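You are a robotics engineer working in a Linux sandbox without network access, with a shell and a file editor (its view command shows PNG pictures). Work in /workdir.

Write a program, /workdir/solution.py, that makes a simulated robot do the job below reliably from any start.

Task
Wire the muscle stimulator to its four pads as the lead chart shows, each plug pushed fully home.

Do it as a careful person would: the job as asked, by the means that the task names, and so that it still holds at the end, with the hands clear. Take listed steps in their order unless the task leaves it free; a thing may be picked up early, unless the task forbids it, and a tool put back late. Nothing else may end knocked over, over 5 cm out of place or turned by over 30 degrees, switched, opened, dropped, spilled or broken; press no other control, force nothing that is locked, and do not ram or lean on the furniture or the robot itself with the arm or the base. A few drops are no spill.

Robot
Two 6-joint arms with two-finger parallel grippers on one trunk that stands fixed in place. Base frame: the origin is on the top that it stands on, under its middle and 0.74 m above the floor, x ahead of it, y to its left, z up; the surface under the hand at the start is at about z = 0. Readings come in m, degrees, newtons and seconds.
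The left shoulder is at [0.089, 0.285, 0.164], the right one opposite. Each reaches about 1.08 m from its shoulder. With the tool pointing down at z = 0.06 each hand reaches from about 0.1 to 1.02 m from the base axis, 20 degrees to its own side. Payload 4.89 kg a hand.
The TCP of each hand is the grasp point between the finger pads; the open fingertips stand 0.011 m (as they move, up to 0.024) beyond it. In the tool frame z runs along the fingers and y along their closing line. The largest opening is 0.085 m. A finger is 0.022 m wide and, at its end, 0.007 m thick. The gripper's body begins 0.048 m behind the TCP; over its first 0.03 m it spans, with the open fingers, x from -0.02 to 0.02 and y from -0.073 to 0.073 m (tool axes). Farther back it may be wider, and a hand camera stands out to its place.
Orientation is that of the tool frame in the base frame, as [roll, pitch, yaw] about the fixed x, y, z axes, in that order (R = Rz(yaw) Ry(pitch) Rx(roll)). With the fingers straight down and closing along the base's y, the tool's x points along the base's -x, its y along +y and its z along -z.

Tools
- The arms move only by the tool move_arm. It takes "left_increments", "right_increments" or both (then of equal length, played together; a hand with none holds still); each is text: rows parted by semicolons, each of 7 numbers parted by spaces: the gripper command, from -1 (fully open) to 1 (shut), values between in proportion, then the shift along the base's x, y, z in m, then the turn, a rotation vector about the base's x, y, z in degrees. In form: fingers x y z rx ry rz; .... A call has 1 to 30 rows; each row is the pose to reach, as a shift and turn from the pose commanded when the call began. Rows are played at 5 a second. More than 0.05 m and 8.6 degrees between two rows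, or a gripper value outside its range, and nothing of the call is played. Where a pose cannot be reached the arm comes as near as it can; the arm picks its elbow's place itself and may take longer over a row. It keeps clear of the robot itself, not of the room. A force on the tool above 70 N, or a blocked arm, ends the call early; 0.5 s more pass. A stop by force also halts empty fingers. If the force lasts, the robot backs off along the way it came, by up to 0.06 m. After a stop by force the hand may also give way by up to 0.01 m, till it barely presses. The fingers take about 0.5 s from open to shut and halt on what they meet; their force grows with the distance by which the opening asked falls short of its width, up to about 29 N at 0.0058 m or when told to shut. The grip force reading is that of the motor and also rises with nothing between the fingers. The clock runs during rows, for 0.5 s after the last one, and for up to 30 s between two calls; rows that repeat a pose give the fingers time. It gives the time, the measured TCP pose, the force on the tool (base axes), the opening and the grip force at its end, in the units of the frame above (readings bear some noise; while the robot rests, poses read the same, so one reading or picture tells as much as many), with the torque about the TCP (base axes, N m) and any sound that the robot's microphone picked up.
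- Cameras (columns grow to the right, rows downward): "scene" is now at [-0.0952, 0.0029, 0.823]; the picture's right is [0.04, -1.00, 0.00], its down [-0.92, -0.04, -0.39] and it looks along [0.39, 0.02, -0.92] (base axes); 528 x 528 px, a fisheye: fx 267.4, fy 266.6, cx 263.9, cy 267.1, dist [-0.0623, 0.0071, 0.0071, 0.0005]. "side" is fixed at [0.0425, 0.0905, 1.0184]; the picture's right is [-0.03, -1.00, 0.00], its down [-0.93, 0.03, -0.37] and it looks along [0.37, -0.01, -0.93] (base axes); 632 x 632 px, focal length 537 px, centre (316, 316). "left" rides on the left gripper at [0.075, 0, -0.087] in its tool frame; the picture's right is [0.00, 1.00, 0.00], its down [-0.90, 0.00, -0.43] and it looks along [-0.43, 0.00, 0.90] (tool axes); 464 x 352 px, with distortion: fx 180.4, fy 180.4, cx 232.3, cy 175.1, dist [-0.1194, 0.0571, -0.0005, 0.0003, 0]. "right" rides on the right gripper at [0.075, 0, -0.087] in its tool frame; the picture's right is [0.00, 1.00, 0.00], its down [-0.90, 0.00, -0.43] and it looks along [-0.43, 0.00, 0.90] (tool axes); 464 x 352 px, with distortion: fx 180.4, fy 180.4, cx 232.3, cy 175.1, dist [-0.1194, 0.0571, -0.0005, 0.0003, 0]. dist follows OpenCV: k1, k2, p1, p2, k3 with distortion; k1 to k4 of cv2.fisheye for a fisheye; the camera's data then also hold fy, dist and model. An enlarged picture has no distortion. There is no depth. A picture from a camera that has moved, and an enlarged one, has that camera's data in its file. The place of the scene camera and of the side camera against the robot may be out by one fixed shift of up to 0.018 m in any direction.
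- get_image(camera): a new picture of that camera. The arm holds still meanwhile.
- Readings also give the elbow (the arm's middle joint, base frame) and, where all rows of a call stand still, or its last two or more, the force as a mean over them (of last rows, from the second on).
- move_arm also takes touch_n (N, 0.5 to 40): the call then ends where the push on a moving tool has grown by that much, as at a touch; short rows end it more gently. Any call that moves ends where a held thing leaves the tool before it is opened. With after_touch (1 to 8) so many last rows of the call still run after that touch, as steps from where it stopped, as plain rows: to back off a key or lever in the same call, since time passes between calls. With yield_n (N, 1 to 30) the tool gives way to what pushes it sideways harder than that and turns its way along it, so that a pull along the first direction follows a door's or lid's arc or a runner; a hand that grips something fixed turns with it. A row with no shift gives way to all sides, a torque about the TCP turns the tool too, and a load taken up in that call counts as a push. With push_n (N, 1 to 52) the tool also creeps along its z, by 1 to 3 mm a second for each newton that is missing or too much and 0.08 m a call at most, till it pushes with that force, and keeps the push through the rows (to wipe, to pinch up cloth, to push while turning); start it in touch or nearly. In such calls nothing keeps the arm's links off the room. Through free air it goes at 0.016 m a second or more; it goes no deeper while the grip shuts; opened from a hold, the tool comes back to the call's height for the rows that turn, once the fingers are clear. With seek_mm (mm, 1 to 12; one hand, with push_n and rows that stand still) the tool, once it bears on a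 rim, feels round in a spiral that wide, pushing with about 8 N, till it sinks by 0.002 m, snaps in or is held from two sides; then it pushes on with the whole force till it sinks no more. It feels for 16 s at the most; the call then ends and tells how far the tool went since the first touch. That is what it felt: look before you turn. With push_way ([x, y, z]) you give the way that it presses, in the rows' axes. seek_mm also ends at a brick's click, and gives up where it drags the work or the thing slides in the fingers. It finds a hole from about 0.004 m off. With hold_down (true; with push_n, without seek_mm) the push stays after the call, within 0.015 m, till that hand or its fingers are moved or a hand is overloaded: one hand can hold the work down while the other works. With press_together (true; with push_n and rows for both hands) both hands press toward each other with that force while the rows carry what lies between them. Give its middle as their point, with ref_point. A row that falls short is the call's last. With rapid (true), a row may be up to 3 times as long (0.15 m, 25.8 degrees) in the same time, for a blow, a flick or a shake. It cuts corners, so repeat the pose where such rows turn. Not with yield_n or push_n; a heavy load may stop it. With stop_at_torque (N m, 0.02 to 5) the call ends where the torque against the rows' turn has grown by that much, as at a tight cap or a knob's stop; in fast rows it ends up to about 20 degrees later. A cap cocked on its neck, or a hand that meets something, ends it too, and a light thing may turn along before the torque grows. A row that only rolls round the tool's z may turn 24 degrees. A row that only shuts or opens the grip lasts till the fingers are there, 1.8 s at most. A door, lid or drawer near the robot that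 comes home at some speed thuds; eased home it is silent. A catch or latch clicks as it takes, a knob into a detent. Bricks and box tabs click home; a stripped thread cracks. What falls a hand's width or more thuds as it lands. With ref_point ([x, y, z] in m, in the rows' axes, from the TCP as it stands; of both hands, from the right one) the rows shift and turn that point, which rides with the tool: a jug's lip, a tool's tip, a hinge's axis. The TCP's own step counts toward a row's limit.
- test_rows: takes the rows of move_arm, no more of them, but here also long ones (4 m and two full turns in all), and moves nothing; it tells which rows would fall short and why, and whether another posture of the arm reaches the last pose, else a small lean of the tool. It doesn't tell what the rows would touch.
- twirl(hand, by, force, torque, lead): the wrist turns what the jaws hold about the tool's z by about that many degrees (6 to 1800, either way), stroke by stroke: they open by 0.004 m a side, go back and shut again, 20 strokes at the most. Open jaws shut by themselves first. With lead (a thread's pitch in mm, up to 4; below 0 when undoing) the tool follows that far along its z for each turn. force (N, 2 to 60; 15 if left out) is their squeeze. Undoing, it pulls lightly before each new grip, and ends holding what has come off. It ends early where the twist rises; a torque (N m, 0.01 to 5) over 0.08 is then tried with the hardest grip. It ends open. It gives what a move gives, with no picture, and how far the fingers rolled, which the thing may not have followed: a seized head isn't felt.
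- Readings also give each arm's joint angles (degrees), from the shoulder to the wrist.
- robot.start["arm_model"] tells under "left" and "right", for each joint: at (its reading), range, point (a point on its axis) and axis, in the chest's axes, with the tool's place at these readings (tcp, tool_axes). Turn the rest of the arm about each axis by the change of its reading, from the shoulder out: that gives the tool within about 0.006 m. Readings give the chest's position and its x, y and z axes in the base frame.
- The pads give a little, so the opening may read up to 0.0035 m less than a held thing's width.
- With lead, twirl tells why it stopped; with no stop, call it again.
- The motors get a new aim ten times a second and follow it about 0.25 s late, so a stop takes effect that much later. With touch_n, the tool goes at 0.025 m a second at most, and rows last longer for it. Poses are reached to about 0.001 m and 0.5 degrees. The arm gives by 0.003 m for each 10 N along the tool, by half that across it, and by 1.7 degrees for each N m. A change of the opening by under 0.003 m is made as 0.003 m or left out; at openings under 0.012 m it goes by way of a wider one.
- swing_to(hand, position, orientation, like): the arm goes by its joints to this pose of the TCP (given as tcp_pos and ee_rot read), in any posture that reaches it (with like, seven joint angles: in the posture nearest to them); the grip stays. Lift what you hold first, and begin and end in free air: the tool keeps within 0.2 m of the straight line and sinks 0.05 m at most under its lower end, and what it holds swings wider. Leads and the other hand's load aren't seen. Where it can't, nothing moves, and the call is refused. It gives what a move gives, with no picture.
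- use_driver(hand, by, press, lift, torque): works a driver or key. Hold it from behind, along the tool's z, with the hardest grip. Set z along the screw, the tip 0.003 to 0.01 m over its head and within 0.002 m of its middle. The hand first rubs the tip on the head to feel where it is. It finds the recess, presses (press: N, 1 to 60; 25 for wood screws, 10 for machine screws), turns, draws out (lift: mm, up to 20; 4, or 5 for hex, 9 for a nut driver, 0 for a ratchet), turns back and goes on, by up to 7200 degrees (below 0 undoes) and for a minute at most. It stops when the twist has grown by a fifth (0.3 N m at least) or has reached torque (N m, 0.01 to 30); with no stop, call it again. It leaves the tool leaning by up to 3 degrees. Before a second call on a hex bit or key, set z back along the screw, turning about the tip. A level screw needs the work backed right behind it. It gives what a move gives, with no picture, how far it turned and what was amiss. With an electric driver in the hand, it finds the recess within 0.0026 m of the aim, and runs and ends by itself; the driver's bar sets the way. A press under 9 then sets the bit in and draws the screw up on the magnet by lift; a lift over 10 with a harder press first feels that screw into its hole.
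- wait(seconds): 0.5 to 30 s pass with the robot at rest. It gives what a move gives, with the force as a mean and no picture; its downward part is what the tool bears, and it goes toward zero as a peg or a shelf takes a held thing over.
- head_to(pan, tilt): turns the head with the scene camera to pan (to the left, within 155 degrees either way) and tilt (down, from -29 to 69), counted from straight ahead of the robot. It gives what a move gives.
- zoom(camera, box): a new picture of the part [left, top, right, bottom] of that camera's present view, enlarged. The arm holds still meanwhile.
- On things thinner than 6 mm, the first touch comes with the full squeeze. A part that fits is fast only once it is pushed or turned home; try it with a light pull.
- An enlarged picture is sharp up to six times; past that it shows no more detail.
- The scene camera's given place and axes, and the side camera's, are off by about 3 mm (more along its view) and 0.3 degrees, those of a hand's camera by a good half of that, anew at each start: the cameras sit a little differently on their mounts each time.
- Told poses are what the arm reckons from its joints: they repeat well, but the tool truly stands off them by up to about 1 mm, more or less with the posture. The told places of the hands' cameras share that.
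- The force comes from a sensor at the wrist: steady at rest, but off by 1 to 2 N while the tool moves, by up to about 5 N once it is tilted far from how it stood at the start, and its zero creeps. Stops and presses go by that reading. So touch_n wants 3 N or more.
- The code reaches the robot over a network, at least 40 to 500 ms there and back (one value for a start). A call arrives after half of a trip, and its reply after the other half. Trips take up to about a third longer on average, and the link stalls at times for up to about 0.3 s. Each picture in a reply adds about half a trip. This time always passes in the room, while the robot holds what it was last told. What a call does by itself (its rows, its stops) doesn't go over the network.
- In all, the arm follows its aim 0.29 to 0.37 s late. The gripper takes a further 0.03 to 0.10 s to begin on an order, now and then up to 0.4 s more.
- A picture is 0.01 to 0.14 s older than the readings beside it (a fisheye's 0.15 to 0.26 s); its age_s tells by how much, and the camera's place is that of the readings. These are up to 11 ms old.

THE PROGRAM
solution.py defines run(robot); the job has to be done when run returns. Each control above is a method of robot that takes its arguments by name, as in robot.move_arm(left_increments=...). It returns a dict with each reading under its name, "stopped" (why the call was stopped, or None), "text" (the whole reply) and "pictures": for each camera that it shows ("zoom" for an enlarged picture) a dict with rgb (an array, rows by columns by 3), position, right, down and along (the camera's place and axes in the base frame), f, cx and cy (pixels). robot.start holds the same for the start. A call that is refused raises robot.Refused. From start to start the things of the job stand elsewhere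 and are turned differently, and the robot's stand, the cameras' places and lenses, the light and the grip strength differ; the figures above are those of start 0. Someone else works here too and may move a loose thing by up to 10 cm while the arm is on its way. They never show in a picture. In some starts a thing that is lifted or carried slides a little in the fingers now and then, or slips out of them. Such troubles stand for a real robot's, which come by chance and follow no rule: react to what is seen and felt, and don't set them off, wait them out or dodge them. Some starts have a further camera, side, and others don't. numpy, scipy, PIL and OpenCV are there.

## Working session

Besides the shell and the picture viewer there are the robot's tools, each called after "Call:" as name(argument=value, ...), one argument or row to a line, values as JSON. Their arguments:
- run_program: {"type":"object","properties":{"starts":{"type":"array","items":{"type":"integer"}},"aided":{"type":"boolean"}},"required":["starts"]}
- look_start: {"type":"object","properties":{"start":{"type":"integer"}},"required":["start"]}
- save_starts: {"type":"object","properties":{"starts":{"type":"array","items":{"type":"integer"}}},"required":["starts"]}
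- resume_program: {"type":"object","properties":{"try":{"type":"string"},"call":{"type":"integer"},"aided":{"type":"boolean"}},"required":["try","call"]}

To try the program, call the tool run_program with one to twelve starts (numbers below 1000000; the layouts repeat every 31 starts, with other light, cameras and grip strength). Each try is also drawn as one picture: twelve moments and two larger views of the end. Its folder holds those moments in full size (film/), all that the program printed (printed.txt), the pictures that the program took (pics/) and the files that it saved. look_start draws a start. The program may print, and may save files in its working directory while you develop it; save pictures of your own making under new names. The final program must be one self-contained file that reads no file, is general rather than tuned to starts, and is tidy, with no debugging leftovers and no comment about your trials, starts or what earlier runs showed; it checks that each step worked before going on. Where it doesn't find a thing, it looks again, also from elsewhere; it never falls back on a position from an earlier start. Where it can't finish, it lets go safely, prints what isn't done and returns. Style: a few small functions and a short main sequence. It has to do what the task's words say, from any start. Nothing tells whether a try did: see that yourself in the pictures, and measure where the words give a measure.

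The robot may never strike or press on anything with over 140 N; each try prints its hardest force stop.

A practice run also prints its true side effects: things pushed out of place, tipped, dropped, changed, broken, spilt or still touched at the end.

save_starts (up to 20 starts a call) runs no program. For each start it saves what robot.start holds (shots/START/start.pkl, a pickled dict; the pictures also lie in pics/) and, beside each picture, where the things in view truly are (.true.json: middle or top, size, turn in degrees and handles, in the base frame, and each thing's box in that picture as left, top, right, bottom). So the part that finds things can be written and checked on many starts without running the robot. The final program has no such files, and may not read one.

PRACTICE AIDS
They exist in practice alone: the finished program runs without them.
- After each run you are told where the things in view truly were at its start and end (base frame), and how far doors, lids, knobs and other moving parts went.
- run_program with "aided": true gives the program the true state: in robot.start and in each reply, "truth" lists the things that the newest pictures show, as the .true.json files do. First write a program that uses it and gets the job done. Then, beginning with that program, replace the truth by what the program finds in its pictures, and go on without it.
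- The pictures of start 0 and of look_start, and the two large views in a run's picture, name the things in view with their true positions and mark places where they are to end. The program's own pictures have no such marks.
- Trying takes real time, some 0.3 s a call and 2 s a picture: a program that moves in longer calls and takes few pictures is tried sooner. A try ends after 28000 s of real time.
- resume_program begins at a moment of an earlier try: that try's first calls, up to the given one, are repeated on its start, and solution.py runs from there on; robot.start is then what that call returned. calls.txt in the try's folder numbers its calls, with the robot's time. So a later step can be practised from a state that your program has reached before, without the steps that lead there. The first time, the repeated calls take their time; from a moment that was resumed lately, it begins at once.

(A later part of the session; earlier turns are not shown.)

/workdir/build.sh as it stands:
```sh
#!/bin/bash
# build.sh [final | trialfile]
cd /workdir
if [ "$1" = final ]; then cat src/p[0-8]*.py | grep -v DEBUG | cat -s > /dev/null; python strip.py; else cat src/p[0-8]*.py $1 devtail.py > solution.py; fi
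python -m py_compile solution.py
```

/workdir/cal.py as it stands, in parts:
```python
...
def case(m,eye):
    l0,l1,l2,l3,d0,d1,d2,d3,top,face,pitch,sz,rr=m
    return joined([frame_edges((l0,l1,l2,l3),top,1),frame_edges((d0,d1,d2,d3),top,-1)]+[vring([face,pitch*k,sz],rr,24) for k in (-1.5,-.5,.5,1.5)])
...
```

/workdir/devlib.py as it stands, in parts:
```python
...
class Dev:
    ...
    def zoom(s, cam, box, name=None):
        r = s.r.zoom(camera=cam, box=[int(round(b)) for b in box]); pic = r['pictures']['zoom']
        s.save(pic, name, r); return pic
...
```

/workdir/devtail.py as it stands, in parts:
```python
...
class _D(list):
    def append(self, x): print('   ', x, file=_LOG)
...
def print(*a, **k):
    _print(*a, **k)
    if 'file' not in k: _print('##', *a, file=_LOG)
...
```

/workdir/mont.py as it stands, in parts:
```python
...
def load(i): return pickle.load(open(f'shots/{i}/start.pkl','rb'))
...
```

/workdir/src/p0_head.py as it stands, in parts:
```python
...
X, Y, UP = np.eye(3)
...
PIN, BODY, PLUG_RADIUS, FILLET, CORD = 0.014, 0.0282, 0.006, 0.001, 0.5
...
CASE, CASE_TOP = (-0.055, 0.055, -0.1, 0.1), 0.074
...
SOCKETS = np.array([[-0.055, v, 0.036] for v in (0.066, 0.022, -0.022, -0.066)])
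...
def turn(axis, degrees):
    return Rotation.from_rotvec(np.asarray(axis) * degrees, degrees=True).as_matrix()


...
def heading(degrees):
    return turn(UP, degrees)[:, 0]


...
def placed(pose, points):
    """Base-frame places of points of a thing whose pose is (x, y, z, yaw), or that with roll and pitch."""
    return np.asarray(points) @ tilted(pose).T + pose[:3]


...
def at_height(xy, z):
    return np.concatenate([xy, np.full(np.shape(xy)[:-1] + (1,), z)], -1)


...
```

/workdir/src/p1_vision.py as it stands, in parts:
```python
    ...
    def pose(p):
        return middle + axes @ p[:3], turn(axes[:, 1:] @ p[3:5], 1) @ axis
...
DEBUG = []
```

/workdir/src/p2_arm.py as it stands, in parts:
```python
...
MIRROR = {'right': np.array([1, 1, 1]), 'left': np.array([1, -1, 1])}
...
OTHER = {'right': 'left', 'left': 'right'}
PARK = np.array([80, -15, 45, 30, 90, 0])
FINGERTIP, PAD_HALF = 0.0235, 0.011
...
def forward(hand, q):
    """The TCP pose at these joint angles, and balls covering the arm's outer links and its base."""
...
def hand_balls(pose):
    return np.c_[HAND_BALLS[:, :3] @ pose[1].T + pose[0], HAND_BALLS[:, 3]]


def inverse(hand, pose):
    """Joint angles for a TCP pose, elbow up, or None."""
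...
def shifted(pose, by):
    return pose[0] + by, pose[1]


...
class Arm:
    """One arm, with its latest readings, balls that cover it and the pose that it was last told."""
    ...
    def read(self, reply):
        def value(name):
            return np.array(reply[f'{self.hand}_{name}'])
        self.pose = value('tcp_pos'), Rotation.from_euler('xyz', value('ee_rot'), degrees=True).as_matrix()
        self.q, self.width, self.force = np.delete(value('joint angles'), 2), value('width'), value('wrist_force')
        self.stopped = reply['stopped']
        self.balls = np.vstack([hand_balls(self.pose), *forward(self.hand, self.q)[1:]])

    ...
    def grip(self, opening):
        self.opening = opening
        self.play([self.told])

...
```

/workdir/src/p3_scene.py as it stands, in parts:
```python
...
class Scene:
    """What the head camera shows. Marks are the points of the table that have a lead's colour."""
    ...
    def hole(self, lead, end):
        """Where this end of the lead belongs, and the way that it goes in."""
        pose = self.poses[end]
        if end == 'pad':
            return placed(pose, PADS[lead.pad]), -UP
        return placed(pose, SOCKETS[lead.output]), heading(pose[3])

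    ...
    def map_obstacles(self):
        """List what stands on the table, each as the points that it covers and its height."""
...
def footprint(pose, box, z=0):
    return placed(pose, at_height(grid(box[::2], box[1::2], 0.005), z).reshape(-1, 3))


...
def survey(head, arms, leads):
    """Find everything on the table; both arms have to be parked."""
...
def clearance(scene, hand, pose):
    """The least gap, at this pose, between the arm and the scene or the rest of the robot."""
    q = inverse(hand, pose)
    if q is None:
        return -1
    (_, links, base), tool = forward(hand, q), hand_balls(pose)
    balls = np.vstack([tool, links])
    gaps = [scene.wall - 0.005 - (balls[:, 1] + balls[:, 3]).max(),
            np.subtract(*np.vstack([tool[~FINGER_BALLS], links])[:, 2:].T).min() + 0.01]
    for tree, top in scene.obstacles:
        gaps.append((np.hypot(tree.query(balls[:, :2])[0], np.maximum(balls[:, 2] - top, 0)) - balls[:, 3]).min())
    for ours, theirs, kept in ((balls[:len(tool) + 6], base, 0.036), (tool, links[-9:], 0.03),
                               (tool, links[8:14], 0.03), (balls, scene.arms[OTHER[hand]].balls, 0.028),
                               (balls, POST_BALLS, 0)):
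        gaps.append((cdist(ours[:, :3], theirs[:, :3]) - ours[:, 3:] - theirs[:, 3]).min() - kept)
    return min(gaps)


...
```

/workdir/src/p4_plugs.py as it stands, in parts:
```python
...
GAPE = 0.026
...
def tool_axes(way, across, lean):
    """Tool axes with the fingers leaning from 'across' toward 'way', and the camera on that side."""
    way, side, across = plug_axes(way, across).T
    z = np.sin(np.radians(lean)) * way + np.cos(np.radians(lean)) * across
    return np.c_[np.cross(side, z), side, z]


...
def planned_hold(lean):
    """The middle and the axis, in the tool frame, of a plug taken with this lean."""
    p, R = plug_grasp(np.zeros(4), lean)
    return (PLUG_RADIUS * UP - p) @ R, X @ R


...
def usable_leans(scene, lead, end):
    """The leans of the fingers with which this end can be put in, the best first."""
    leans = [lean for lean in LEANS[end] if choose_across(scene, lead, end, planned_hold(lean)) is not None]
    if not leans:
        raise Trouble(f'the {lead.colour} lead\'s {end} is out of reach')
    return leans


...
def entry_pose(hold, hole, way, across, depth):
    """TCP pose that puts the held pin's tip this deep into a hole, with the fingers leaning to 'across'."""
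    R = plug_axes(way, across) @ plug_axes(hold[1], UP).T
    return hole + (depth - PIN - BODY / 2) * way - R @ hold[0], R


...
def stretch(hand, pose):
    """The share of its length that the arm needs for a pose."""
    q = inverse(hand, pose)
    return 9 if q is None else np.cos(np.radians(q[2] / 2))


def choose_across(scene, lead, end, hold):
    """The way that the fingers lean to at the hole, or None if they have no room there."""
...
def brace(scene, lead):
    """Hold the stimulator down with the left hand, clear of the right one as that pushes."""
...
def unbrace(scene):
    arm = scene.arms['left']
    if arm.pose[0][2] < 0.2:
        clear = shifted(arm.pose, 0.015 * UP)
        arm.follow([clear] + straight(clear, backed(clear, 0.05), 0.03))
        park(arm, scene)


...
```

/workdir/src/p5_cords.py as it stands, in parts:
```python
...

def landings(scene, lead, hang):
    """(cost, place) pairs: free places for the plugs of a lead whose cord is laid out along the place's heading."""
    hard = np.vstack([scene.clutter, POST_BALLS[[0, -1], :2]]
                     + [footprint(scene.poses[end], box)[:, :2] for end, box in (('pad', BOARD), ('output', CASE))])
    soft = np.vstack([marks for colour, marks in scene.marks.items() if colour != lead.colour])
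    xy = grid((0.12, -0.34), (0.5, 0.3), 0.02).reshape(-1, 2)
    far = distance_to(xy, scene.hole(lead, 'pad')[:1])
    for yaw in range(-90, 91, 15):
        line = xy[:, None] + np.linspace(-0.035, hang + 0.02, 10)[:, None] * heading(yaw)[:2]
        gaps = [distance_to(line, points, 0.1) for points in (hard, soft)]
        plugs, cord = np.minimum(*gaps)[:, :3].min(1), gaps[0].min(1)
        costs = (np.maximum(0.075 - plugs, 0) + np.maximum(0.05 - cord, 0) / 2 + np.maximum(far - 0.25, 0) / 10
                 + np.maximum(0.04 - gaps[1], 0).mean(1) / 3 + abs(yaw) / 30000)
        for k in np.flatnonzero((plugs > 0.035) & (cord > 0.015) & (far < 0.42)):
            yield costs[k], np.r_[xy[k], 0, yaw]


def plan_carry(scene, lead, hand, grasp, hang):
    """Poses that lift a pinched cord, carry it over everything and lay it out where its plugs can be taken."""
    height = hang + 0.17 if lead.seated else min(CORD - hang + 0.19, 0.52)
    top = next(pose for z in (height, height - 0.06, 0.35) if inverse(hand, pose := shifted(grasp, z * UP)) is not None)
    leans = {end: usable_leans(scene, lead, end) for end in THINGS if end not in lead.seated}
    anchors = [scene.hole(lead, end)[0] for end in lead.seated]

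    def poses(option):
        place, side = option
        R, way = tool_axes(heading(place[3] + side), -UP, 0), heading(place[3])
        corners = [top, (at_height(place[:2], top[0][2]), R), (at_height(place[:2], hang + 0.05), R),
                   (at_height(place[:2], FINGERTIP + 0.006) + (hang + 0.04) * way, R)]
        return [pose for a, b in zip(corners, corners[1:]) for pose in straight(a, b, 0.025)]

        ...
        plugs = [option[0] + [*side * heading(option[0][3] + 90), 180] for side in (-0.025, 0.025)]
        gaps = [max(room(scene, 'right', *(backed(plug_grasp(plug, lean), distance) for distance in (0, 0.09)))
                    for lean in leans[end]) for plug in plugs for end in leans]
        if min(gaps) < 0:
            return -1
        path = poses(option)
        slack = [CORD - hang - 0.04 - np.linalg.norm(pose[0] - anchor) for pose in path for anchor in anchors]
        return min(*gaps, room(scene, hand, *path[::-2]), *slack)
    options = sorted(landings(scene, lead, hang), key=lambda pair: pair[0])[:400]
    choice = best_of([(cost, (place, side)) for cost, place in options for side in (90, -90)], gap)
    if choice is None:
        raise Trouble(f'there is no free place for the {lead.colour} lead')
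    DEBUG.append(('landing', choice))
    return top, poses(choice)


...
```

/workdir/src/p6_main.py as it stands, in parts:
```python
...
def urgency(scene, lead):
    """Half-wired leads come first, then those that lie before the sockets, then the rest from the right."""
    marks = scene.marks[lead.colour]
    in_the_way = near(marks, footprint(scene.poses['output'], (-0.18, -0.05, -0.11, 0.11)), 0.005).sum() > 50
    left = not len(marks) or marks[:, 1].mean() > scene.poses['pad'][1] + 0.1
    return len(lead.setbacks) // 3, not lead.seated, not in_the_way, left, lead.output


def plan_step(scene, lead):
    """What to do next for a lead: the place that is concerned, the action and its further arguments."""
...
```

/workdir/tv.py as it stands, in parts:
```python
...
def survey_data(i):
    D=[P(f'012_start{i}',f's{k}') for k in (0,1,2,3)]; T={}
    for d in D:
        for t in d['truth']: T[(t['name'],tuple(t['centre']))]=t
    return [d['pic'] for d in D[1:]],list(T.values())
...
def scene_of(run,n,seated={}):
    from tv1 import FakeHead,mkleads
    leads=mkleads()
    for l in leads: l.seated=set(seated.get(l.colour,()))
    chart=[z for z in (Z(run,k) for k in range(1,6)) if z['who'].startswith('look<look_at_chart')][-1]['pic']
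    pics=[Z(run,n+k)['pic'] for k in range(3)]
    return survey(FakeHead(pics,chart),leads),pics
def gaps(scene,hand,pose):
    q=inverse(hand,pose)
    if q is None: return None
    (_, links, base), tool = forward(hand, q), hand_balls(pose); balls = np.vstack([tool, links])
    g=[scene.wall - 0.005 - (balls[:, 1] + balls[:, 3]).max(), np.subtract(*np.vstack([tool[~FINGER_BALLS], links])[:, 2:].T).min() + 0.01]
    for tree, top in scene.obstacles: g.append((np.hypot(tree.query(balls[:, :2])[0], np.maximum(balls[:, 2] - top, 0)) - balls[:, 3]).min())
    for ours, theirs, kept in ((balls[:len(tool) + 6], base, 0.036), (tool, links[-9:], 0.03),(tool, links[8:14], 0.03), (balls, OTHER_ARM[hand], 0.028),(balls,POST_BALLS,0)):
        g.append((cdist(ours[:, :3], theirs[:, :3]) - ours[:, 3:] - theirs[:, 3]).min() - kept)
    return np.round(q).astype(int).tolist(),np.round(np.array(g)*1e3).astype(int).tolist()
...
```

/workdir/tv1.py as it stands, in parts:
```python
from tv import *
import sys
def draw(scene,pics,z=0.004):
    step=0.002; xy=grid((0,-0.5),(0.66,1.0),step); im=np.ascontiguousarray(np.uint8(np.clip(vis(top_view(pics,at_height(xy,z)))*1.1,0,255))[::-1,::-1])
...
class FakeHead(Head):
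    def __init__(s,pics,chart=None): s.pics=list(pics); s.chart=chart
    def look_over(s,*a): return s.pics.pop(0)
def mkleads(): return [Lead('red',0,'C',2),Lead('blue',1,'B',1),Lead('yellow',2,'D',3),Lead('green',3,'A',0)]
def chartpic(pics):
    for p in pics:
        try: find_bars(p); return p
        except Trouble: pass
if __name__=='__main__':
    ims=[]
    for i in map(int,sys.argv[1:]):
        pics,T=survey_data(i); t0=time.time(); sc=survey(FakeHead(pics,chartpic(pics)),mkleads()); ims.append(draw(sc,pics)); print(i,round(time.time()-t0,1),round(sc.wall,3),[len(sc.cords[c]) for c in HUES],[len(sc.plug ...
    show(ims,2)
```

```bash
cd /workdir; python - <<'E'
s=open('/workdir/src/p5_cords.py').read()
s=s.replace('''def landings(scene, lead, hang):''','''def landings(scene, lead, length):''')
s=s.replace("np.linspace(-0.035, hang + 0.02, 10)","np.linspace(-0.035, length + 0.02, 10)")
s=s.replace("np.maximum(0.05 - cord, 0) / 2","np.maximum(max(0.05, length - 0.2) - cord, 0) / 2")
s=s.replace('''    height = hang + 0.17 if lead.seated else min(CORD - hang + 0.19, 0.52)
''','''    drop = hang if lead.seated else CORD - hang
    height, length = min(drop + 0.19, 0.52), min(drop, 0.33)
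''')
s=s.replace('''(at_height(place[:2], hang + 0.05), R),
                   (at_height(place[:2], FINGERTIP + 0.006) + (hang + 0.04) * way, R)]''','''(at_height(place[:2], drop + 0.04), R),
                   (at_height(place[:2], 0.032 if hang > 0.07 else 0.06) + (length + 0.02) * way, R)]''')
s=s.replace("sorted(landings(scene, lead, hang)","sorted(landings(scene, lead, length)")
open('/workdir/src/p5_cords.py','w').write(s)
s=open('tv.py').read()
s=s.replace("l.seated=set(seated.get(l.colour,()))","l.seated={e:None for e in seated.get(l.colour,())}; l.gaps={e:0 for e in l.seated}")
s=s.replace("survey(FakeHead(pics,chart),leads),pics","survey(FakeHead(pics,chart),fake_arms(),leads),pics")
s=s.replace("OTHER_ARM[hand]","scene.arms[OTHER[hand]].balls")
s+='''
class FakeArm(Arm):
    def __init__(s,hand): s.hand=hand; s.taken_at=None; s.opening=GAPE; s.force=np.zeros(3); s.rows=0; s.set(forward(hand,PARK)[0])
    def set(s,pose): s.pose=s.told=pose; s.q=inverse(s.hand,pose); s.balls=np.vstack([hand_balls(pose),*forward(s.hand,s.q)[1:]])
    def play(s,poses,**o):
        s.rows+=len(poses); s.set(poses[-1]); s.force=np.array([0,0,o.get('push_n',0.)]); return True
def fake_arms(): return {h:FakeArm(h) for h in MIRROR}
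check_seats=lambda *a: None
'''
open('tv.py','w').write(s)
s=open('tv1.py').read()
s=s.replace("s.chart=chart","s.chart=chart; s.first_clutter=None").replace("chartpic(pics)),mkleads())","chartpic(pics)),fake_arms(),mkleads())")
s=s.replace("from tv import *\n","from tv import *\nimport tv\n")
open('tv1.py','w').write(s)
E
cat > plan.py <<'E'
from tv1 import *
for i in map(int,sys.argv[1:]):
    pics,T=survey_data(i); ch=chartpic(pics)
    if ch is None: continue
    sc=survey(FakeHead(pics,ch),fake_arms(),mkleads()); print('start',i,sc.poses['pad'][[0,1,3]].round(2).tolist(),sc.poses['output'][[0,1,3]].round(2).tolist(),'order',[l.colour[0] for l in sorted(sc.leads,key=lambda l:urgency(sc,l))])
    for l in sc.leads:
        t0=time.time(); sc.arms=fake_arms(); o=''
        try:
            DEBUG.clear(); pl,act,args=plan_step(sc,l); o+=act.__name__+' '
            if act is move_lead: o+=f'{args[0]} hang {DEBUG[0][4]:.2f} land {DEBUG[1][1][0][[0,1,3]].round(2).tolist()}'
            else: o+=f'lean {args[1]}'
        except Trouble as t: o+=str(t)
        o=o.ljust(60)+f'{time.time()-t0:.1f}s '; t0=time.time()
        try:
            leans=usable_leans(sc,l,'output'); hold=planned_hold(leans[0]); ac=choose_across(sc,l,'output',hold); h,w=sc.hole(l,'output')
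            sc.arms['right'].set(entry_pose(hold,h,w,ac,-0.012)); o+=f'out leans {leans} roll {np.degrees(np.arccos(-ac[2])):.0f} '
            brace(sc,l); L=sc.arms['left']; o+=f'brace z {L.pose[1][:,2].round(1)} q {L.q.round().astype(int).tolist()} gap {clearance(sc,"left",L.pose)*1e3:.0f} rows {L.rows}'
            unbrace(sc)
        except Trouble as t: o+=str(t)
        print('  ',l.colour[:3],o,f'{time.time()-t0:.1f}s')
E
python plan.py 0 1 2 3 4 5 6 8 9 10
```

```text
start 0 [0.2, 0.09, -3.0] [0.38, 0.2, 6.0] order ['r', 'b', 'y', 'g']
   red plug_in lean 48                                             0.3s out leans [7, 14, 22, 4] roll 0 brace z [-0.3 -0.5 -0.8] q [-18, -1, 128, 99, 68, -159] gap 9 rows 33 1.4s
   blu plug_in lean 48                                             0.2s out leans [7, 14, 22, 4] roll 0 brace z [-0.3 -0.2 -0.9] q [-6, -2, 126, 106, 82, -142] gap 12 rows 33 0.6s
   yel plug_in lean 36                                             0.3s out leans [7, 14, 22, 4] roll 0 brace z [-0.3 -0.2 -0.9] q [0, 1, 124, 107, 80, -136] gap 12 rows 34 1.0s
   gre move_lead left hang 0.24 land [0.12, -0.08, -15.0]          1.3s out leans [7, 14, 22, 4] roll 0 brace z [-0.3 -0.2 -0.9] q [6, 3, 121, 108, 78, -131] gap 12 rows 33 1.1s
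start 1 [0.33, 0.16, 6.0] [0.37, 0.42, 9.0] order ['r', 'b', 'y', 'g']
   red move_lead right hang 0.25 land [0.12, 0.16, 60.0]           0.9s out leans [7, 14, 22, 4] roll 20 there is no room to hold the stimulator 0.5s
   blu plug_in lean 42                                             0.3s out leans [7, 14, 22, 4] roll 10 there is no room to hold the stimulator 0.6s
   yel move_lead left hang 0.10 land [0.14, 0.02, -15.0]           12.9s out leans [7, 14, 22, 4] roll 0 there is no room to hold the stimulator 0.4s
   gre move_lead left hang 0.24 land [0.12, 0.24, -75.0]           0.9s out leans [7, 14, 22, 4] roll 0 brace z [-0.3  0.  -0.9] q [-14, -1, 124, 104, 95, -149] gap -3 rows 33 1.7s
start 2 [0.3, 0.26, 6.0] [0.36, 0.5, -3.0] order ['b', 'g', 'r', 'y']
   red plug_in lean 48                                             0.2s out leans [7, 4] roll 50 there is no room to hold the stimulator 0.4s
   blu plug_in lean 42                                             0.3s out leans [7, 14, 4] roll 50 there is no room to hold the stimulator 0.5s
   yel move_lead left hang 0.12 land [0.48, -0.08, 15.0]           1.4s out leans [7, 14, 4] roll 40 there is no room to hold the stimulator 0.5s
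   gre move_lead left hang 0.10 land [0.48, -0.08, 15.0]           1.5s out leans [7, 14, 22, 4] roll 20 there is no room to hold the stimulator 0.6s
start 3 [0.18, 0.06, 18.0] [0.39, 0.2, -6.0] order ['g', 'r', 'b', 'y']
   red plug_in lean 42                                             0.3s out leans [7, 14, 22, 4] roll 0 brace z [-0.3 -0.5 -0.8] q [-16, 3, 124, 100, 67, -157] gap 9 rows 33 1.5s
   blu move_lead right hang 0.24 land [0.3, -0.14, -15.0]          1.0s out leans [7, 14, 22, 4] roll 0 brace z [-0.3 -0.2 -0.9] q [-4, 3, 121, 106, 81, -141] gap 12 rows 34 1.3s
   yel move_lead left hang 0.20 land [0.36, -0.12, -30.0]          0.9s out leans [7, 14, 22, 4] roll 0 brace z [-0.3 -0.2 -0.9] q [1, 4, 120, 107, 80, -135] gap 12 rows 33 0.9s
   gre move_lead left hang 0.25 land [0.3, -0.12, -15.0]           0.7s out leans [7, 14, 22, 4] roll 0 brace z [-0.3 -0.2 -0.9] q [7, 5, 119, 108, 78, -130] gap 12 rows 33 1.3s
start 4 [0.18, 0.22, -3.0] [0.37, 0.42, 9.0] order ['g', 'r', 'b', 'y']
   red plug_in lean 36                                             0.3s out leans [7, 14, 22, 4] roll 20 there is no room to hold the stimulator 0.4s
   blu plug_in lean 42                                             0.3s out leans [7, 14, 22, 4] roll 10 there is no room to hold the stimulator 0.5s
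   yel move_lead left hang 0.17 land [0.12, -0.16, 45.0]           0.6s out leans [7, 14, 22, 4] roll 0 there is no room to hold the stimulator 0.4s
   gre move_lead left hang 0.21 land [0.12, -0.14, 30.0]           0.9s out leans [7, 14, 22, 4] roll 0 brace z [-0.3  0.  -0.9] q [-13, 0, 124, 104, 95, -148] gap 2 rows 33 1.6s
start 5 [0.23, 0.16, 6.0] [0.31, 0.4, 3.0] order ['r', 'b', 'y', 'g']
   red plug_in lean 48                                             0.4s out leans [7, 14, 4] roll 40 there is no room to hold the stimulator 0.6s
   blu move_lead right hang 0.25 land [0.5, 0.02, 0.0]             1.3s out leans [7, 14, 22, 4] roll 25 there is no room to hold the stimulator 0.4s
   yel move_lead left hang 0.24 land [0.44, 0.04, -30.0]           0.6s out leans [7, 14, 22, 4] roll 10 there is no room to hold the stimulator 0.4s
   gre move_lead left hang 0.24 land [0.44, 0.04, -30.0]           0.6s out leans [7, 14, 22, 4] roll 0 there is no room to hold the stimulator 0.3s
start 6 [0.25, 0.26, 3.0] [0.3, 0.49, -3.0] order ['b', 'g', 'r', 'y']
   red the red lead's output is out of reach                       0.3s the red lead's output is out of reach 0.1s
   blu move_lead right hang 0.24 land [0.4, 0.04, 0.0]             1.2s out leans [4] roll 50 there is no room to hold the stimulator 0.6s
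   yel move_lead left hang 0.21 land [0.42, 0.04, -15.0]           0.9s out leans [7, 4] roll 35 there is no room to hold the stimulator 0.5s
   gre move_lead left hang 0.23 land [0.38, 0.06, -15.0]           1.1s out leans [7, 14, 4] roll 40 there is no room to hold the stimulator 0.7s
start 8 [0.35, 0.16, 0.0] [0.39, 0.41, 3.0] order ['r', 'b', 'y', 'g']
   red plug_in lean 42                                             0.3s out leans [7, 14, 22, 4] roll 20 there is no room to hold the stimulator 0.5s
   blu move_lead right hang 0.24 land [0.46, -0.12, 0.0]           0.8s out leans [7, 14, 22, 4] roll 10 there is no room to hold the stimulator 0.5s
   yel move_lead left hang 0.15 land [0.16, -0.08, 0.0]            0.6s out leans [7, 14, 22, 4] roll 0 there is no room to hold the stimulator 0.4s
   gre move_lead left hang 0.25 land [0.5, -0.06, -30.0]           2.7s out leans [7, 14, 22, 4] roll 0 brace z [-0.3  0.  -0.9] q [-15, 2, 122, 104, 95, -149] gap 4 rows 35 1.3s
start 9 [0.27, -0.03, -6.0] [0.36, 0.22, 6.0] order ['g', 'r', 'b', 'y']
   red plug_in lean 48                                             0.2s out leans [7, 14, 22, 4] roll 0 brace z [-0.6  0.  -0.8] q [-3, 8, 116, 89, 91, -137] gap 1 rows 33 1.6s
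   blu move_lead right hang 0.23 land [0.42, -0.28, -15.0]         0.7s out leans [7, 14, 22, 4] roll 0 brace z [-0.3 -0.2 -0.9] q [-9, -6, 129, 105, 83, -145] gap 12 rows 33 0.4s
   yel move_lead left hang 0.25 land [0.12, -0.24, 90.0]           1.8s out leans [7, 14, 22, 4] roll 0 brace z [-0.3 -0.2 -0.9] q [-3, -3, 127, 106, 81, -139] gap 12 rows 33 0.7s
   gre plug_in lean 42                                             0.3s out leans [7, 14, 22, 4] roll 0 brace z [-0.3 -0.2 -0.9] q [3, -1, 125, 107, 79, -133] gap 12 rows 33 0.9s
start 10 [0.21, -0.01, 0.0] [0.38, 0.19, -6.0] order ['g', 'r', 'b', 'y']
   red plug_in lean 48                                             0.2s out leans [7, 14, 22, 4] roll 0 brace z [-0.3 -0.5 -0.8] q [-16, 1, 126, 101, 66, -156] gap 9 rows 33 1.6s
   blu plug_in lean 48                                             0.2s out leans [7, 14, 22, 4] roll 0 brace z [-0.3 -0.2 -0.9] q [-4, 1, 123, 106, 81, -140] gap 12 rows 33 1.3s
   yel move_lead left hang 0.25 land [0.18, -0.24, 30.0]           0.8s out leans [7, 14, 22, 4] roll 0 brace z [-0.3 -0.2 -0.9] q [2, 2, 122, 107, 79, -134] gap 12 rows 33 0.5s
   gre plug_in lean 48                                             0.2s out leans [7, 14, 22, 4] roll 0 brace z [-0.3 -0.2 -0.9] q [8, 4, 121, 108, 78, -129] gap 12 rows 33 1.1s
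```

```bash
cd /workdir; cat > br.py <<'E'
from tv1 import *
for i in map(int,sys.argv[1:]):
    pics,T=survey_data(i); ch=chartpic(pics)
    sc=survey(FakeHead(pics,ch),fake_arms(),mkleads()); case=sc.poses['output']; print('start',i,case.round(2).tolist(),sc.wall)
    for l in sc.leads[::2]:
        sc.arms=fake_arms()
        try: leans=usable_leans(sc,l,'output')
        except Trouble: continue
        hold=planned_hold(leans[0]); ac=choose_across(sc,l,'output',hold); h,w=sc.hole(l,'output')
        sc.arms['right'].set(entry_pose(hold,h,w,ac,0.0)); res=[]
        for u,beside, side, lean, yaw in product((0.04,),(0.03, 0.06), range(-30, 181, 30), (0,20, 35, 50,65), range(-180, 180, 30)):
            spot = placed(case, [u, min(SOCKETS[l.output, 1] + beside, 0.085), CASE_TOP + 0.015])
            R = turn(heading(side + 90), lean) @ tool_axes(heading(yaw), -UP, 0); pose=(spot - FINGERTIP * R[:, 2], R)
            g=gaps(sc,'left',pose)
            if g: res.append((min(g[1][:3]+g[1][-5:]),(beside,side,lean,yaw),g))
        res.sort(key=lambda r:-r[0]); print(' ',l.colour,sc.arms['right'].q.round().tolist())
        for r in res[:3]: print('     ',r)
E
python br.py 1 2 5 6
```

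```text
start 1 [0.37, 0.42, 0.0, 9.0] 0.8380000000000012
  red [67.0, 57.0, 55.0, 133.0, 86.0, -120.0]
      (-17, (0.03, -30, 35, -180), ([-19, 6, 121, 103, 116, -13], [240, 109, 56, 7, 201, 218, 213, 221, 102, -17, 230]))
      (-17, (0.03, -30, 35, -150), ([-19, 6, 121, 103, 116, 17], [240, 105, 56, 5, 203, 218, 205, 209, 128, -17, 230]))
      (-17, (0.03, -30, 35, -120), ([-19, 6, 121, 103, 116, 47], [240, 104, 56, 5, 198, 218, 215, 222, 131, -17, 230]))
  yellow [67.0, 54.0, 55.0, 112.0, 96.0, -122.0]
      (-1, (0.03, -30, 20, 0), ([-15, -2, 127, 111, 104, 167], [277, 115, 10, 11, 158, 197, 217, 254, 138, -1, 218]))
      (-1, (0.03, -30, 20, 30), ([-15, -2, 127, 111, 104, -163], [277, 113, 23, 9, 157, 203, 217, 254, 138, -1, 218]))
      (-5, (0.03, -30, 20, -120), ([-15, -2, 127, 111, 104, 47], [277, 112, 31, 10, 161, 193, 197, 210, 138, -5, 218]))
start 2 [0.36, 0.5, 0.0, -3.0] 0.9370000000000012
  red [68.0, 68.0, 52.0, 170.0, 83.0, -102.0]
      (-10, (0.03, -30, 50, -180), ([-21, 17, 113, 93, 127, -9], [300, 101, 41, 3, 181, 176, 251, 249, 77, -10, 243]))
      (-10, (0.03, -30, 50, -150), ([-21, 17, 113, 93, 127, 21], [300, 96, 41, 1, 181, 176, 245, 237, 106, -10, 243]))
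      (-10, (0.03, -30, 50, -120), ([-21, 17, 113, 93, 127, 51], [300, 94, 41, 1, 174, 176, 252, 249, 121, -10, 243]))
  yellow [67.0, 56.0, 71.0, 167.0, 84.0, -105.0]
      (-20, (0.03, -30, 35, -180), ([-18, 6, 121, 102, 115, -12], [346, 109, 37, 7, 138, 177, 212, 218, 102, -20, 228]))
      (-20, (0.03, -30, 35, -150), ([-18, 6, 121, 102, 115, 18], [346, 105, 37, 5, 137, 183, 204, 208, 130, -20, 228]))
      (-20, (0.03, -30, 35, -120), ([-18, 6, 121, 102, 115, 48], [346, 104, 27, 5, 141, 173, 215, 221, 131, -20, 228]))
start 5 [0.31, 0.4, 0.0, 3.0] 0.8320000000000012
  red [69.0, 52.0, 78.0, 170.0, 81.0, -109.0]
      (-35, (0.03, -30, 35, -180), ([-17, 0, 128, 102, 115, -12], [258, 109, 2, 7, 171, 175, 162, 177, 103, -35, 223]))
      (-35, (0.03, -30, 35, -150), ([-17, 0, 128, 102, 115, 18], [258, 105, 2, 5, 171, 175, 153, 164, 131, -35, 223]))
      (-35, (0.03, -30, 35, -120), ([-17, 0, 128, 102, 115, 48], [258, 104, 2, 5, 171, 175, 164, 177, 131, -35, 223]))
  yellow [70.0, 46.0, 73.0, 131.0, 92.0, -113.0]
      (-22, (0.03, -30, 20, -180), ([-12, -10, 134, 109, 103, -11], [295, 115, 21, 11, 147, 181, 126, 145, 128, -22, 179]))
      (-22, (0.03, -30, 20, -150), ([-12, -10, 134, 109, 103, 19], [295, 113, 21, 9, 148, 181, 125, 141, 138, -22, 179]))
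      (-22, (0.03, -30, 20, -120), ([-12, -10, 134, 109, 103, 49], [295, 112, 8, 10, 154, 181, 142, 163, 138, -22, 179]))
start 6 [0.3, 0.49, 0.0, -3.0] 0.9295000000000013
  yellow [71.0, 54.0, 71.0, 161.0, 88.0, -103.0]
      (-41, (0.06, 150, 65, -180), ([-106, -17, 154, 80, 51, -127], [231, 62, 99, 0, 164, 182, -28, 29, 152, -41, 244]))
      (-41, (0.06, 150, 65, -150), ([-106, -17, 154, 80, 51, -97], [231, 82, 99, -3, 168, 182, -27, 37, 152, -41, 244]))
      (-41, (0.06, 150, 65, -60), ([-106, -17, 154, 80, 51, -7], [231, 92, 103, 0, 162, 182, -26, 2, 152, -41, 244]))
```

```bash
cd /workdir; python - <<'E'
import pickle,glob
s=pickle.load(open(sorted(glob.glob('shots/*/start.pkl'))[0],'rb'))
m=s['arm_model']['left']
print(m if not isinstance(m,dict) else m.keys())
for j in (m['joints'] if isinstance(m,dict) and 'joints' in m else []): print(j)
E
sed -n 50,62p runs/018_start11/calls.txt | cut -c1-150; grep -n "^5[0-9] " runs/018_start11/log.txt | cut -c1-150
```

```text
dict_keys(['at', 'range', 'point', 'axis', 'slides', 'tcp', 'tool_axes'])
50 70.2 s move_arm
51 72.8 s move_arm
52 72.9 s zoom
53 74.3 s move_arm
54 74.3 s zoom
55 74.5 s zoom
56 76.5 s move_arm
57 78.4 s move_arm
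58 79.3 s move_arm
59 80.2 s move_arm
60 80.2 s zoom
61 81.3 s move_arm
62 83.0 s move_arm
80:50 t70 travel<carry<wire_end r [0.2394 0.2255 0.3715] [-145, -6, -4] F [2.3, -1.1, 0.1] w 0.0119 24.4 
81:51 t73 travel<carry<wire_end r [0.2992 0.4521 0.1855] [-145, -6, -4] F [3.1, -2.4, 0.0] w 0.0115 25.0 
82:52 z023 look<carry<wire_end right real 187
85:53 t74 find_hole<wire_end<work r [0.2675 0.4469 0.1227] [-145, -6, -3] F [2.8, -2.1, 0.1] w 0.0115 24.5 
86:54 z024 look<find_hole<wire_end right real 194
88:55 z025 look<check_hold<find_hole right real 195
90:56 t76 find_hole<wire_end<work r [0.2405 0.4461 0.0539] [-145, -6, -3] F [1.9, -0.4, -0.1] w 0.0115 24.7 
91:57 t78 find_hole<wire_end<work r [0.2466 0.4464 0.0544] [-145, -5, -3] F [-2.9, -2.7, 0.8] w 0.0115 24.6 
93:58 t79 push_home<wire_end<work r [0.2586 0.4482 0.0545] [-145, -5, -2] F [-5.4, 4.0, -0.5] w 0.0115 25.0 
95:59 t80 push_home<wire_end<work r [0.2583 0.4483 0.0543] [-144, -5, -2] F [-0.9, -0.7, 0.4] w 0.0115 25.1 
```

```bash
cd /workdir; python - <<'E'
import pickle,glob
s=pickle.load(open(sorted(glob.glob('shots/*/start.pkl'))[0],'rb'))
m=s['arm_model']['left']; print(m['range'],m['at'])
E
cat > t6.py <<'E'
DOWN = 0.003
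def trial(robot):
    arm = Arm(robot, 'right'); arm.opening = 0; way = heading(1.2)
    def truth():
        t = robot.zoom(camera='right', box=[132, 100, 332, 252])['truth']
        c = [x for x in t if x['name'] == 'muscle stimulator'][0]; p = min((x for x in t if x['name'] == 'red plug'), key=lambda x: abs(x['centre'][1] - 0.45))
        h = placed([*c['centre'][:2], 0, c['yaw'] + 90], SOCKETS[0])
        print('   case', c['centre'], c['yaw'], c['tilt'], 'plug', p['centre'], p['tilt'], 'gap', round(float((h - p['centre']) @ heading(c['yaw'] + 90) - 0.012) * 1e3, 1))
    start = arm.pose
    def st(tag): print(tag, ((arm.pose[0] - start[0]) * 1e3).round(1), arm.force)
    def goto(d, z):
        arm.play([shifted(start, d * way - z * UP)]); st(f'{d*1e3:.0f} {z*1e3:.0f}')
    truth(); goto(0.004, 0); goto(0.004, DOWN); truth()
    for d in np.arange(0.006, 0.0201, 0.002): goto(d, DOWN)
    truth(); arm.play([shifted(arm.pose, DOWN / 3 * UP)]); st('ease'); arm.grip(GAPE); truth()
E
./build.sh t6.py
```

```text
[[-170.0, 170.0], [-95.0, 112.0], [0.0, 0.0], [2.0, 164.0], [-66.0, 273.0], [-170.0, 170.0], [-175.0, 175.0]] [-12.14, -11.95, 0.0, 106.28, 94.35, 89.95, -12.06]
```

Call:
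resume_program(
  try="018_start11",
  call=57,
  aided=true,
)

```text
start 11: the program ran to its end; ended at 91 s after 16 calls; force stops 0; side effects: none; picture: runs/019_start11/film.png
truly, at the start (base frame, m): red lead middle [0.328, -0.045, 0.002]; red plug middle [0.185, -0.004, 0.006], turned -97.0 degrees; red plug middle [0.179, -0.05, 0.006], turned -97.0 degrees; blue lead middle [0.486, -0.162, 0.002]; blue plug middle [0.35, -0.1, 0.006], turned -106.0 degrees; blue plug middle [0.338, -0.144, 0.006], turned -106.0 degrees; yellow lead middle [0.453, 0.624, 0.002]; yellow plug middle [0.329, 0.707, 0.006], turned -115.0 degrees; yellow plug middle [0.309, 0.665, 0.006], turned -115.0 degrees; green lead middle [0.34, 0.429, 0.002]; green plug middle [0.2, 0.481, 0.006], turned -102.0 degrees; green plug middle [0.191, 0.437, 0.006], turned -102.0 degrees; lead chart middle [0.575, 0.189, 0.089], turned -85.0 degrees; muscle stimulator middle [0.336, 0.394, 0.038], turned -89.0 degrees; clear tube middle [0.345, -0.225, 0.064], turned 180.0 degrees; pad board middle [0.261, 0.154, 0.014], turned -94.0 degrees
truly, at the end (base frame, m): red lead middle [0.231, 0.311, 0.038]; red plug middle [0.274, 0.461, 0.038], turned 90.0 degrees; red plug middle [0.227, 0.201, 0.04], turned -26.0 degrees; blue lead middle [0.486, -0.162, 0.002]; blue plug middle [0.35, -0.1, 0.006], turned -106.0 degrees; blue plug middle [0.338, -0.144, 0.006], turned -106.0 degrees; yellow lead middle [0.453, 0.624, 0.002]; yellow plug middle [0.329, 0.707, 0.006], turned -115.0 degrees; yellow plug middle [0.309, 0.665, 0.006], turned -115.0 degrees; green lead middle [0.342, 0.428, 0.002]; green plug middle [0.2, 0.481, 0.006], turned -102.0 degrees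; green plug middle [0.195, 0.435, 0.006], turned -100.0 degrees; muscle stimulator middle [0.343, 0.392, 0.038], turned -94.0 degrees; pad board middle [0.261, 0.154, 0.014], turned -94.0 degrees; lead chart middle [0.575, 0.189, 0.089], turned -85.0 degrees
   case [0.336, 0.394, 0.038] -89.0 1 plug [0.258, 0.457, 0.039] 87 gap 9.9
4 0 [2.7 0.9 0.3] [-4.9 -0.5  0.8]
4 3 [ 4.5  0.8 -0.4] [-1.4  0.   4.3]
   case [0.337, 0.394, 0.038] -90.0 1 plug [0.263, 0.458, 0.039] 88 gap 7.0
6 3 [ 4.9  1.5 -0.5] [-5.3 -2.1  3.8]
8 3 [ 5.2  1.4 -0.5] [-8.2  0.   3.6]
10 3 [ 7.9  1.8 -0.4] [-7.   2.3  4.1]
12 3 [ 8.3  2.1 -0.7] [-10.4   0.9   5.2]
14 3 [11.9  2.  -0.5] [-8.1  3.8  5.5]
16 3 [12.2  2.1 -0.5] [-11.2   3.5   5.3]
18 3 [16.3  2.2 -0.6] [-7.1  4.5  3.4]
20 3 [16.7  2.3 -0.7] [-10.9   3.5   3.5]
   case [0.343, 0.391, 0.038] -94.0 1 plug [0.275, 0.46, 0.039] 88 gap 5.6
ease [16.3  2.5 -0.3] [-5.1 -1.3 -0.6]
   case [0.343, 0.392, 0.038] -94.0 1 plug [0.274, 0.461, 0.038] 90 gap 6.6
```

```bash
cd /workdir; sed -i 's/^DOWN = .*/DOWN = 0.010/' t6.py; ./build.sh t6.py
```

```text
(no output)
```

Call:
resume_program(
  try="018_start11",
  call=57,
  aided=true,
)

```text
start 11: the program ran to its end; ended at 90 s after 16 calls; force stops 0; side effects: none; picture: runs/020_start11/film.png
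truly, at the start (base frame, m): red lead middle [0.328, -0.045, 0.002]; red plug middle [0.185, -0.004, 0.006], turned -97.0 degrees; red plug middle [0.179, -0.05, 0.006], turned -97.0 degrees; blue lead middle [0.486, -0.162, 0.002]; blue plug middle [0.35, -0.1, 0.006], turned -106.0 degrees; blue plug middle [0.338, -0.144, 0.006], turned -106.0 degrees; yellow lead middle [0.453, 0.624, 0.002]; yellow plug middle [0.329, 0.707, 0.006], turned -115.0 degrees; yellow plug middle [0.309, 0.665, 0.006], turned -115.0 degrees; green lead middle [0.34, 0.429, 0.002]; green plug middle [0.2, 0.481, 0.006], turned -102.0 degrees; green plug middle [0.191, 0.437, 0.006], turned -102.0 degrees; lead chart middle [0.575, 0.189, 0.089], turned -85.0 degrees; muscle stimulator middle [0.336, 0.394, 0.038], turned -89.0 degrees; clear tube middle [0.345, -0.225, 0.064], turned 180.0 degrees; pad board middle [0.261, 0.154, 0.014], turned -94.0 degrees
truly, at the end (base frame, m): red lead middle [0.231, 0.311, 0.037]; red plug middle [0.274, 0.461, 0.037], turned 88.0 degrees; red plug middle [0.227, 0.201, 0.04], turned -26.0 degrees; blue lead middle [0.486, -0.162, 0.002]; blue plug middle [0.35, -0.1, 0.006], turned -106.0 degrees; blue plug middle [0.338, -0.144, 0.006], turned -106.0 degrees; yellow lead middle [0.453, 0.624, 0.002]; yellow plug middle [0.329, 0.707, 0.006], turned -115.0 degrees; yellow plug middle [0.309, 0.665, 0.006], turned -115.0 degrees; green lead middle [0.34, 0.429, 0.002]; green plug middle [0.2, 0.481, 0.006], turned -102.0 degrees; green plug middle [0.191, 0.436, 0.006], turned -101.0 degrees; muscle stimulator middle [0.343, 0.39, 0.038], turned -95.0 degrees; pad board middle [0.261, 0.154, 0.014], turned -94.0 degrees; lead chart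 middle [0.575, 0.189, 0.089], turned -85.0 degrees
   case [0.336, 0.394, 0.038] -89.0 1 plug [0.258, 0.457, 0.039] 87 gap 9.9
4 0 [3.  1.2 0.3] [-5.3 -0.5  0.6]
4 10 [ 4.5  1.9 -3.7] [-2.5  2.3  9. ]
   case [0.337, 0.394, 0.038] -90.0 1 plug [0.262, 0.459, 0.036] 93 gap 8.0
6 10 [ 5.   2.1 -4. ] [-6.1  2.6  8.9]
8 10 [ 5.7  2.4 -4.4] [-7.7  3.2  8.5]
10 10 [ 7.2  3.1 -4.3] [-10.3   5.1   9.3]
12 10 [ 7.6  3.2 -4.4] [-13.3   5.4   9.5]
14 10 [11.5  3.  -4.7] [-9.7  5.9  9.4]
16 10 [11.9  3.1 -4.4] [-13.    5.6   8.3]
18 10 [12.3  3.2 -4.6] [-14.8   5.1   9.6]
20 10 [17.6  2.8 -4.8] [-10.9   5.   10. ]
   case [0.343, 0.389, 0.038] -95.0 1 plug [0.275, 0.46, 0.036] 95 gap 6.9
ease [18.1  3.2 -3.9] [-3.7 -0.3 -3.2]
   case [0.343, 0.39, 0.038] -95.0 1 plug [0.274, 0.461, 0.037] 93 gap 7.9
```

```bash
cd /workdir; cat > sw.py <<'E'
from tv1 import *
def synth(x,y,yaw,bx=0.27):
    sc=Scene(np.array([-0.095,0,0.82]),fake_arms(),mkleads(),{'pad':np.array([bx,y-0.24,0,0.]),'output':np.array([x,y,0,yaw])},y+0.42)
    sc.clutter=footprint(np.array([x+0.19,y-0.19,0,0.]),(-0.064,0.1,-0.15,0.15))[::4,:2]; sc.map_obstacles(); return sc
def hold_of(lean):
    R=tool_axes(X,-UP,lean); back=0.006 if lean>0 else 0.012
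    drop=PLUG_RADIUS-0.0004-PAD_HALF*abs(np.sin(np.radians(lean)))
    return np.array([0,0,FINGERTIP-drop])+back*(X@R), X@R
def allballs(hand,pose):
    q=inverse(hand,pose); return np.vstack([hand_balls(pose),*forward(hand,q)[1:]])
def braces(sc,hand):
    case=sc.poses['output']; out=[]
    for v,side,lean,yaw in product((-0.07,0,0.07),range(-120,121,30),(15,35,55),(-90,0,90,180)):
        spot=placed(case,[0.03,v,CASE_TOP+0.015]); R=turn(heading(side+90),lean)@tool_axes(heading(yaw),-UP,0); pose=(spot-FINGERTIP*R[:,2],R)
        if clearance(sc,hand,pose)>0 and stretch(hand,pose)<0.97: out.append(((v,side,lean,yaw),allballs(hand,pose)))
    return out
if __name__=='__main__':
  for y in (0.2,0.35,0.4,0.45,0.5,0.55):
    for x in (0.30,0.34,0.38):
        sc=synth(x,y,0.); line=f'{x} {y} '
        for hand in ('right','left'):
            B=braces(sc,OTHER[hand]); BB=np.array([b for _,b in B]); line+=f' | {hand[0]} '
            for l in sc.leads[::3]:
                h,w=sc.hole(l,'output'); best=(-99,0,0,None)
                for lean,roll in product((7,-5,-12),range(-50,51,10)):
                    pose=entry_pose(hold_of(lean),h,w,turn(w,roll)@-UP,0.008); g=clearance(sc,hand,pose)
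                    if g<-0.008 or stretch(hand,pose)>0.98 or not len(B): continue
                    b=allballs(hand,pose); d=(cdist(BB.reshape(-1,4)[:,:3],b[:,:3])-BB.reshape(-1,4)[:,3:]-b[:,3]).reshape(len(B),-1).min(1)-0.028
                    s=min(d.max(),0.03,g+0.03)-abs(lean-7)/5000-abs(roll)/20000
                    if s*1e3>best[0]: best=(s*1e3,lean,roll,B[d.argmax()][0][:3])
                line+=f'{best[0]:4.0f} {best[1]:3d} {best[2]:3d} {str(best[3]).replace(" ",""):16s}'
        print(line)
E
time python sw.py
```

```text
0.3 0.2  | r   28   7  40 (0.07,0,55)       30   7   0 (0.07,0,35)      | l   29   7  20 (-0.07,-120,55)   30   7   0 (0.07,0,35)     
0.34 0.2  | r   28   7  40 (0.07,60,35)      30   7   0 (0.07,30,35)     | l   30   7  10 (-0.07,-90,55)    30   7   0 (0.07,0,35)     
0.38 0.2  | r   28   7  30 (0.07,90,55)      30   7   0 (0.07,30,35)     | l   30   7  10 (-0.07,-90,55)    30   7   0 (0.07,0,35)     
0.3 0.35  | r   11  -5  50 (0.07,-30,35)     28   7  40 (0.07,-90,35)    | l   17  -5  50 (0.07,-30,15)     29   7  20 (0.07,-30,35)   
0.34 0.35  | r   21  -5  50 (0.07,0,35)       29   7  20 (0.07,-60,35)    | l   27  -5 -10 (-0.07,-60,35)    30   7  10 (0.07,-30,35)   
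0.38 0.35  | r   28   7  50 (0.07,0,55)       30   7   0 (0.07,-30,15)    | l   29   7 -20 (-0.07,-90,55)    29   7  20 (0,0,15)        
0.3 0.4  | r    3 -12  50 (0.07,-30,35)     28   7  50 (0,-60,35)       | l   25  -5 -50 (-0.07,-60,35)    28   7  40 (0.07,-60,35)   
0.34 0.4  | r   14  -5  50 (0.07,0,55)       29   7  20 (0.07,-60,35)    | l   28   7 -50 (-0.07,-90,55)    28   7  30 (0,-30,15)      
0.38 0.4  | r   25   7  50 (0.07,-30,35)     29   7  20 (0.07,-60,15)    | l   30   7 -10 (-0.07,-60,35)    28   7  30 (0.07,-60,35)   
0.3 0.45  | r   -8  -5  30 (-0.07,-30,15)    24 -12  50 (0,-60,35)       | l   28   7 -50 (0.07,-60,35)     28   7  50 (0.07,-60,35)   
0.34 0.45  | r    7 -12  50 (0.07,0,35)       28   7  40 (0,-60,35)       | l   29   7 -20 (-0.07,-60,35)    28   7  50 (0,-60,15)      
0.38 0.45  | r   21  -5  50 (0.07,0,35)       28   7  30 (0.07,-60,35)    | l   30   7 -10 (-0.07,-60,35)    28   7  40 (0,-60,35)      
0.3 0.5  | r  -14  -5  30 (-0.07,-30,15)    24 -12  50 (0,-60,35)       | l   23 -12 -10 (0,-60,35)         1 -12  50 (0,-60,35)      
0.34 0.5  | r    3 -12  50 (0.07,-30,35)     25  -5  50 (0,-60,35)       | l   30   7 -10 (0,-60,35)        25  -5 -50 (-0.07,-60,35)  
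0.38 0.5  | r   14  -5  50 (0.07,0,55)       28   7  50 (0,-60,35)       | l   30   7   0 (-0.07,-60,35)    28   7 -30 (-0.07,-90,55)  
0.3 0.55  | r  -17  -5  50 (-0.07,-60,35)    -6 -12  50 (0,-60,35)       | l   19 -12  10 (-0.07,-60,35)     4 -12 -40 (-0.07,-60,35)  
0.34 0.55  | r    3 -12  50 (0.07,-30,35)     24 -12  50 (0,-60,35)       | l   30   7   0 (-0.07,-60,35)    28   7 -40 (-0.07,-60,35)  
0.38 0.55  | r   14  -5  50 (0.07,0,55)       25 -12  20 (0,30,15)        | l   30   7   0 (-0.07,-60,35)    28   7 -30 (-0.07,-90,55)  
real	0m16.911s
user	0m15.308s
sys	0m0.967s
```

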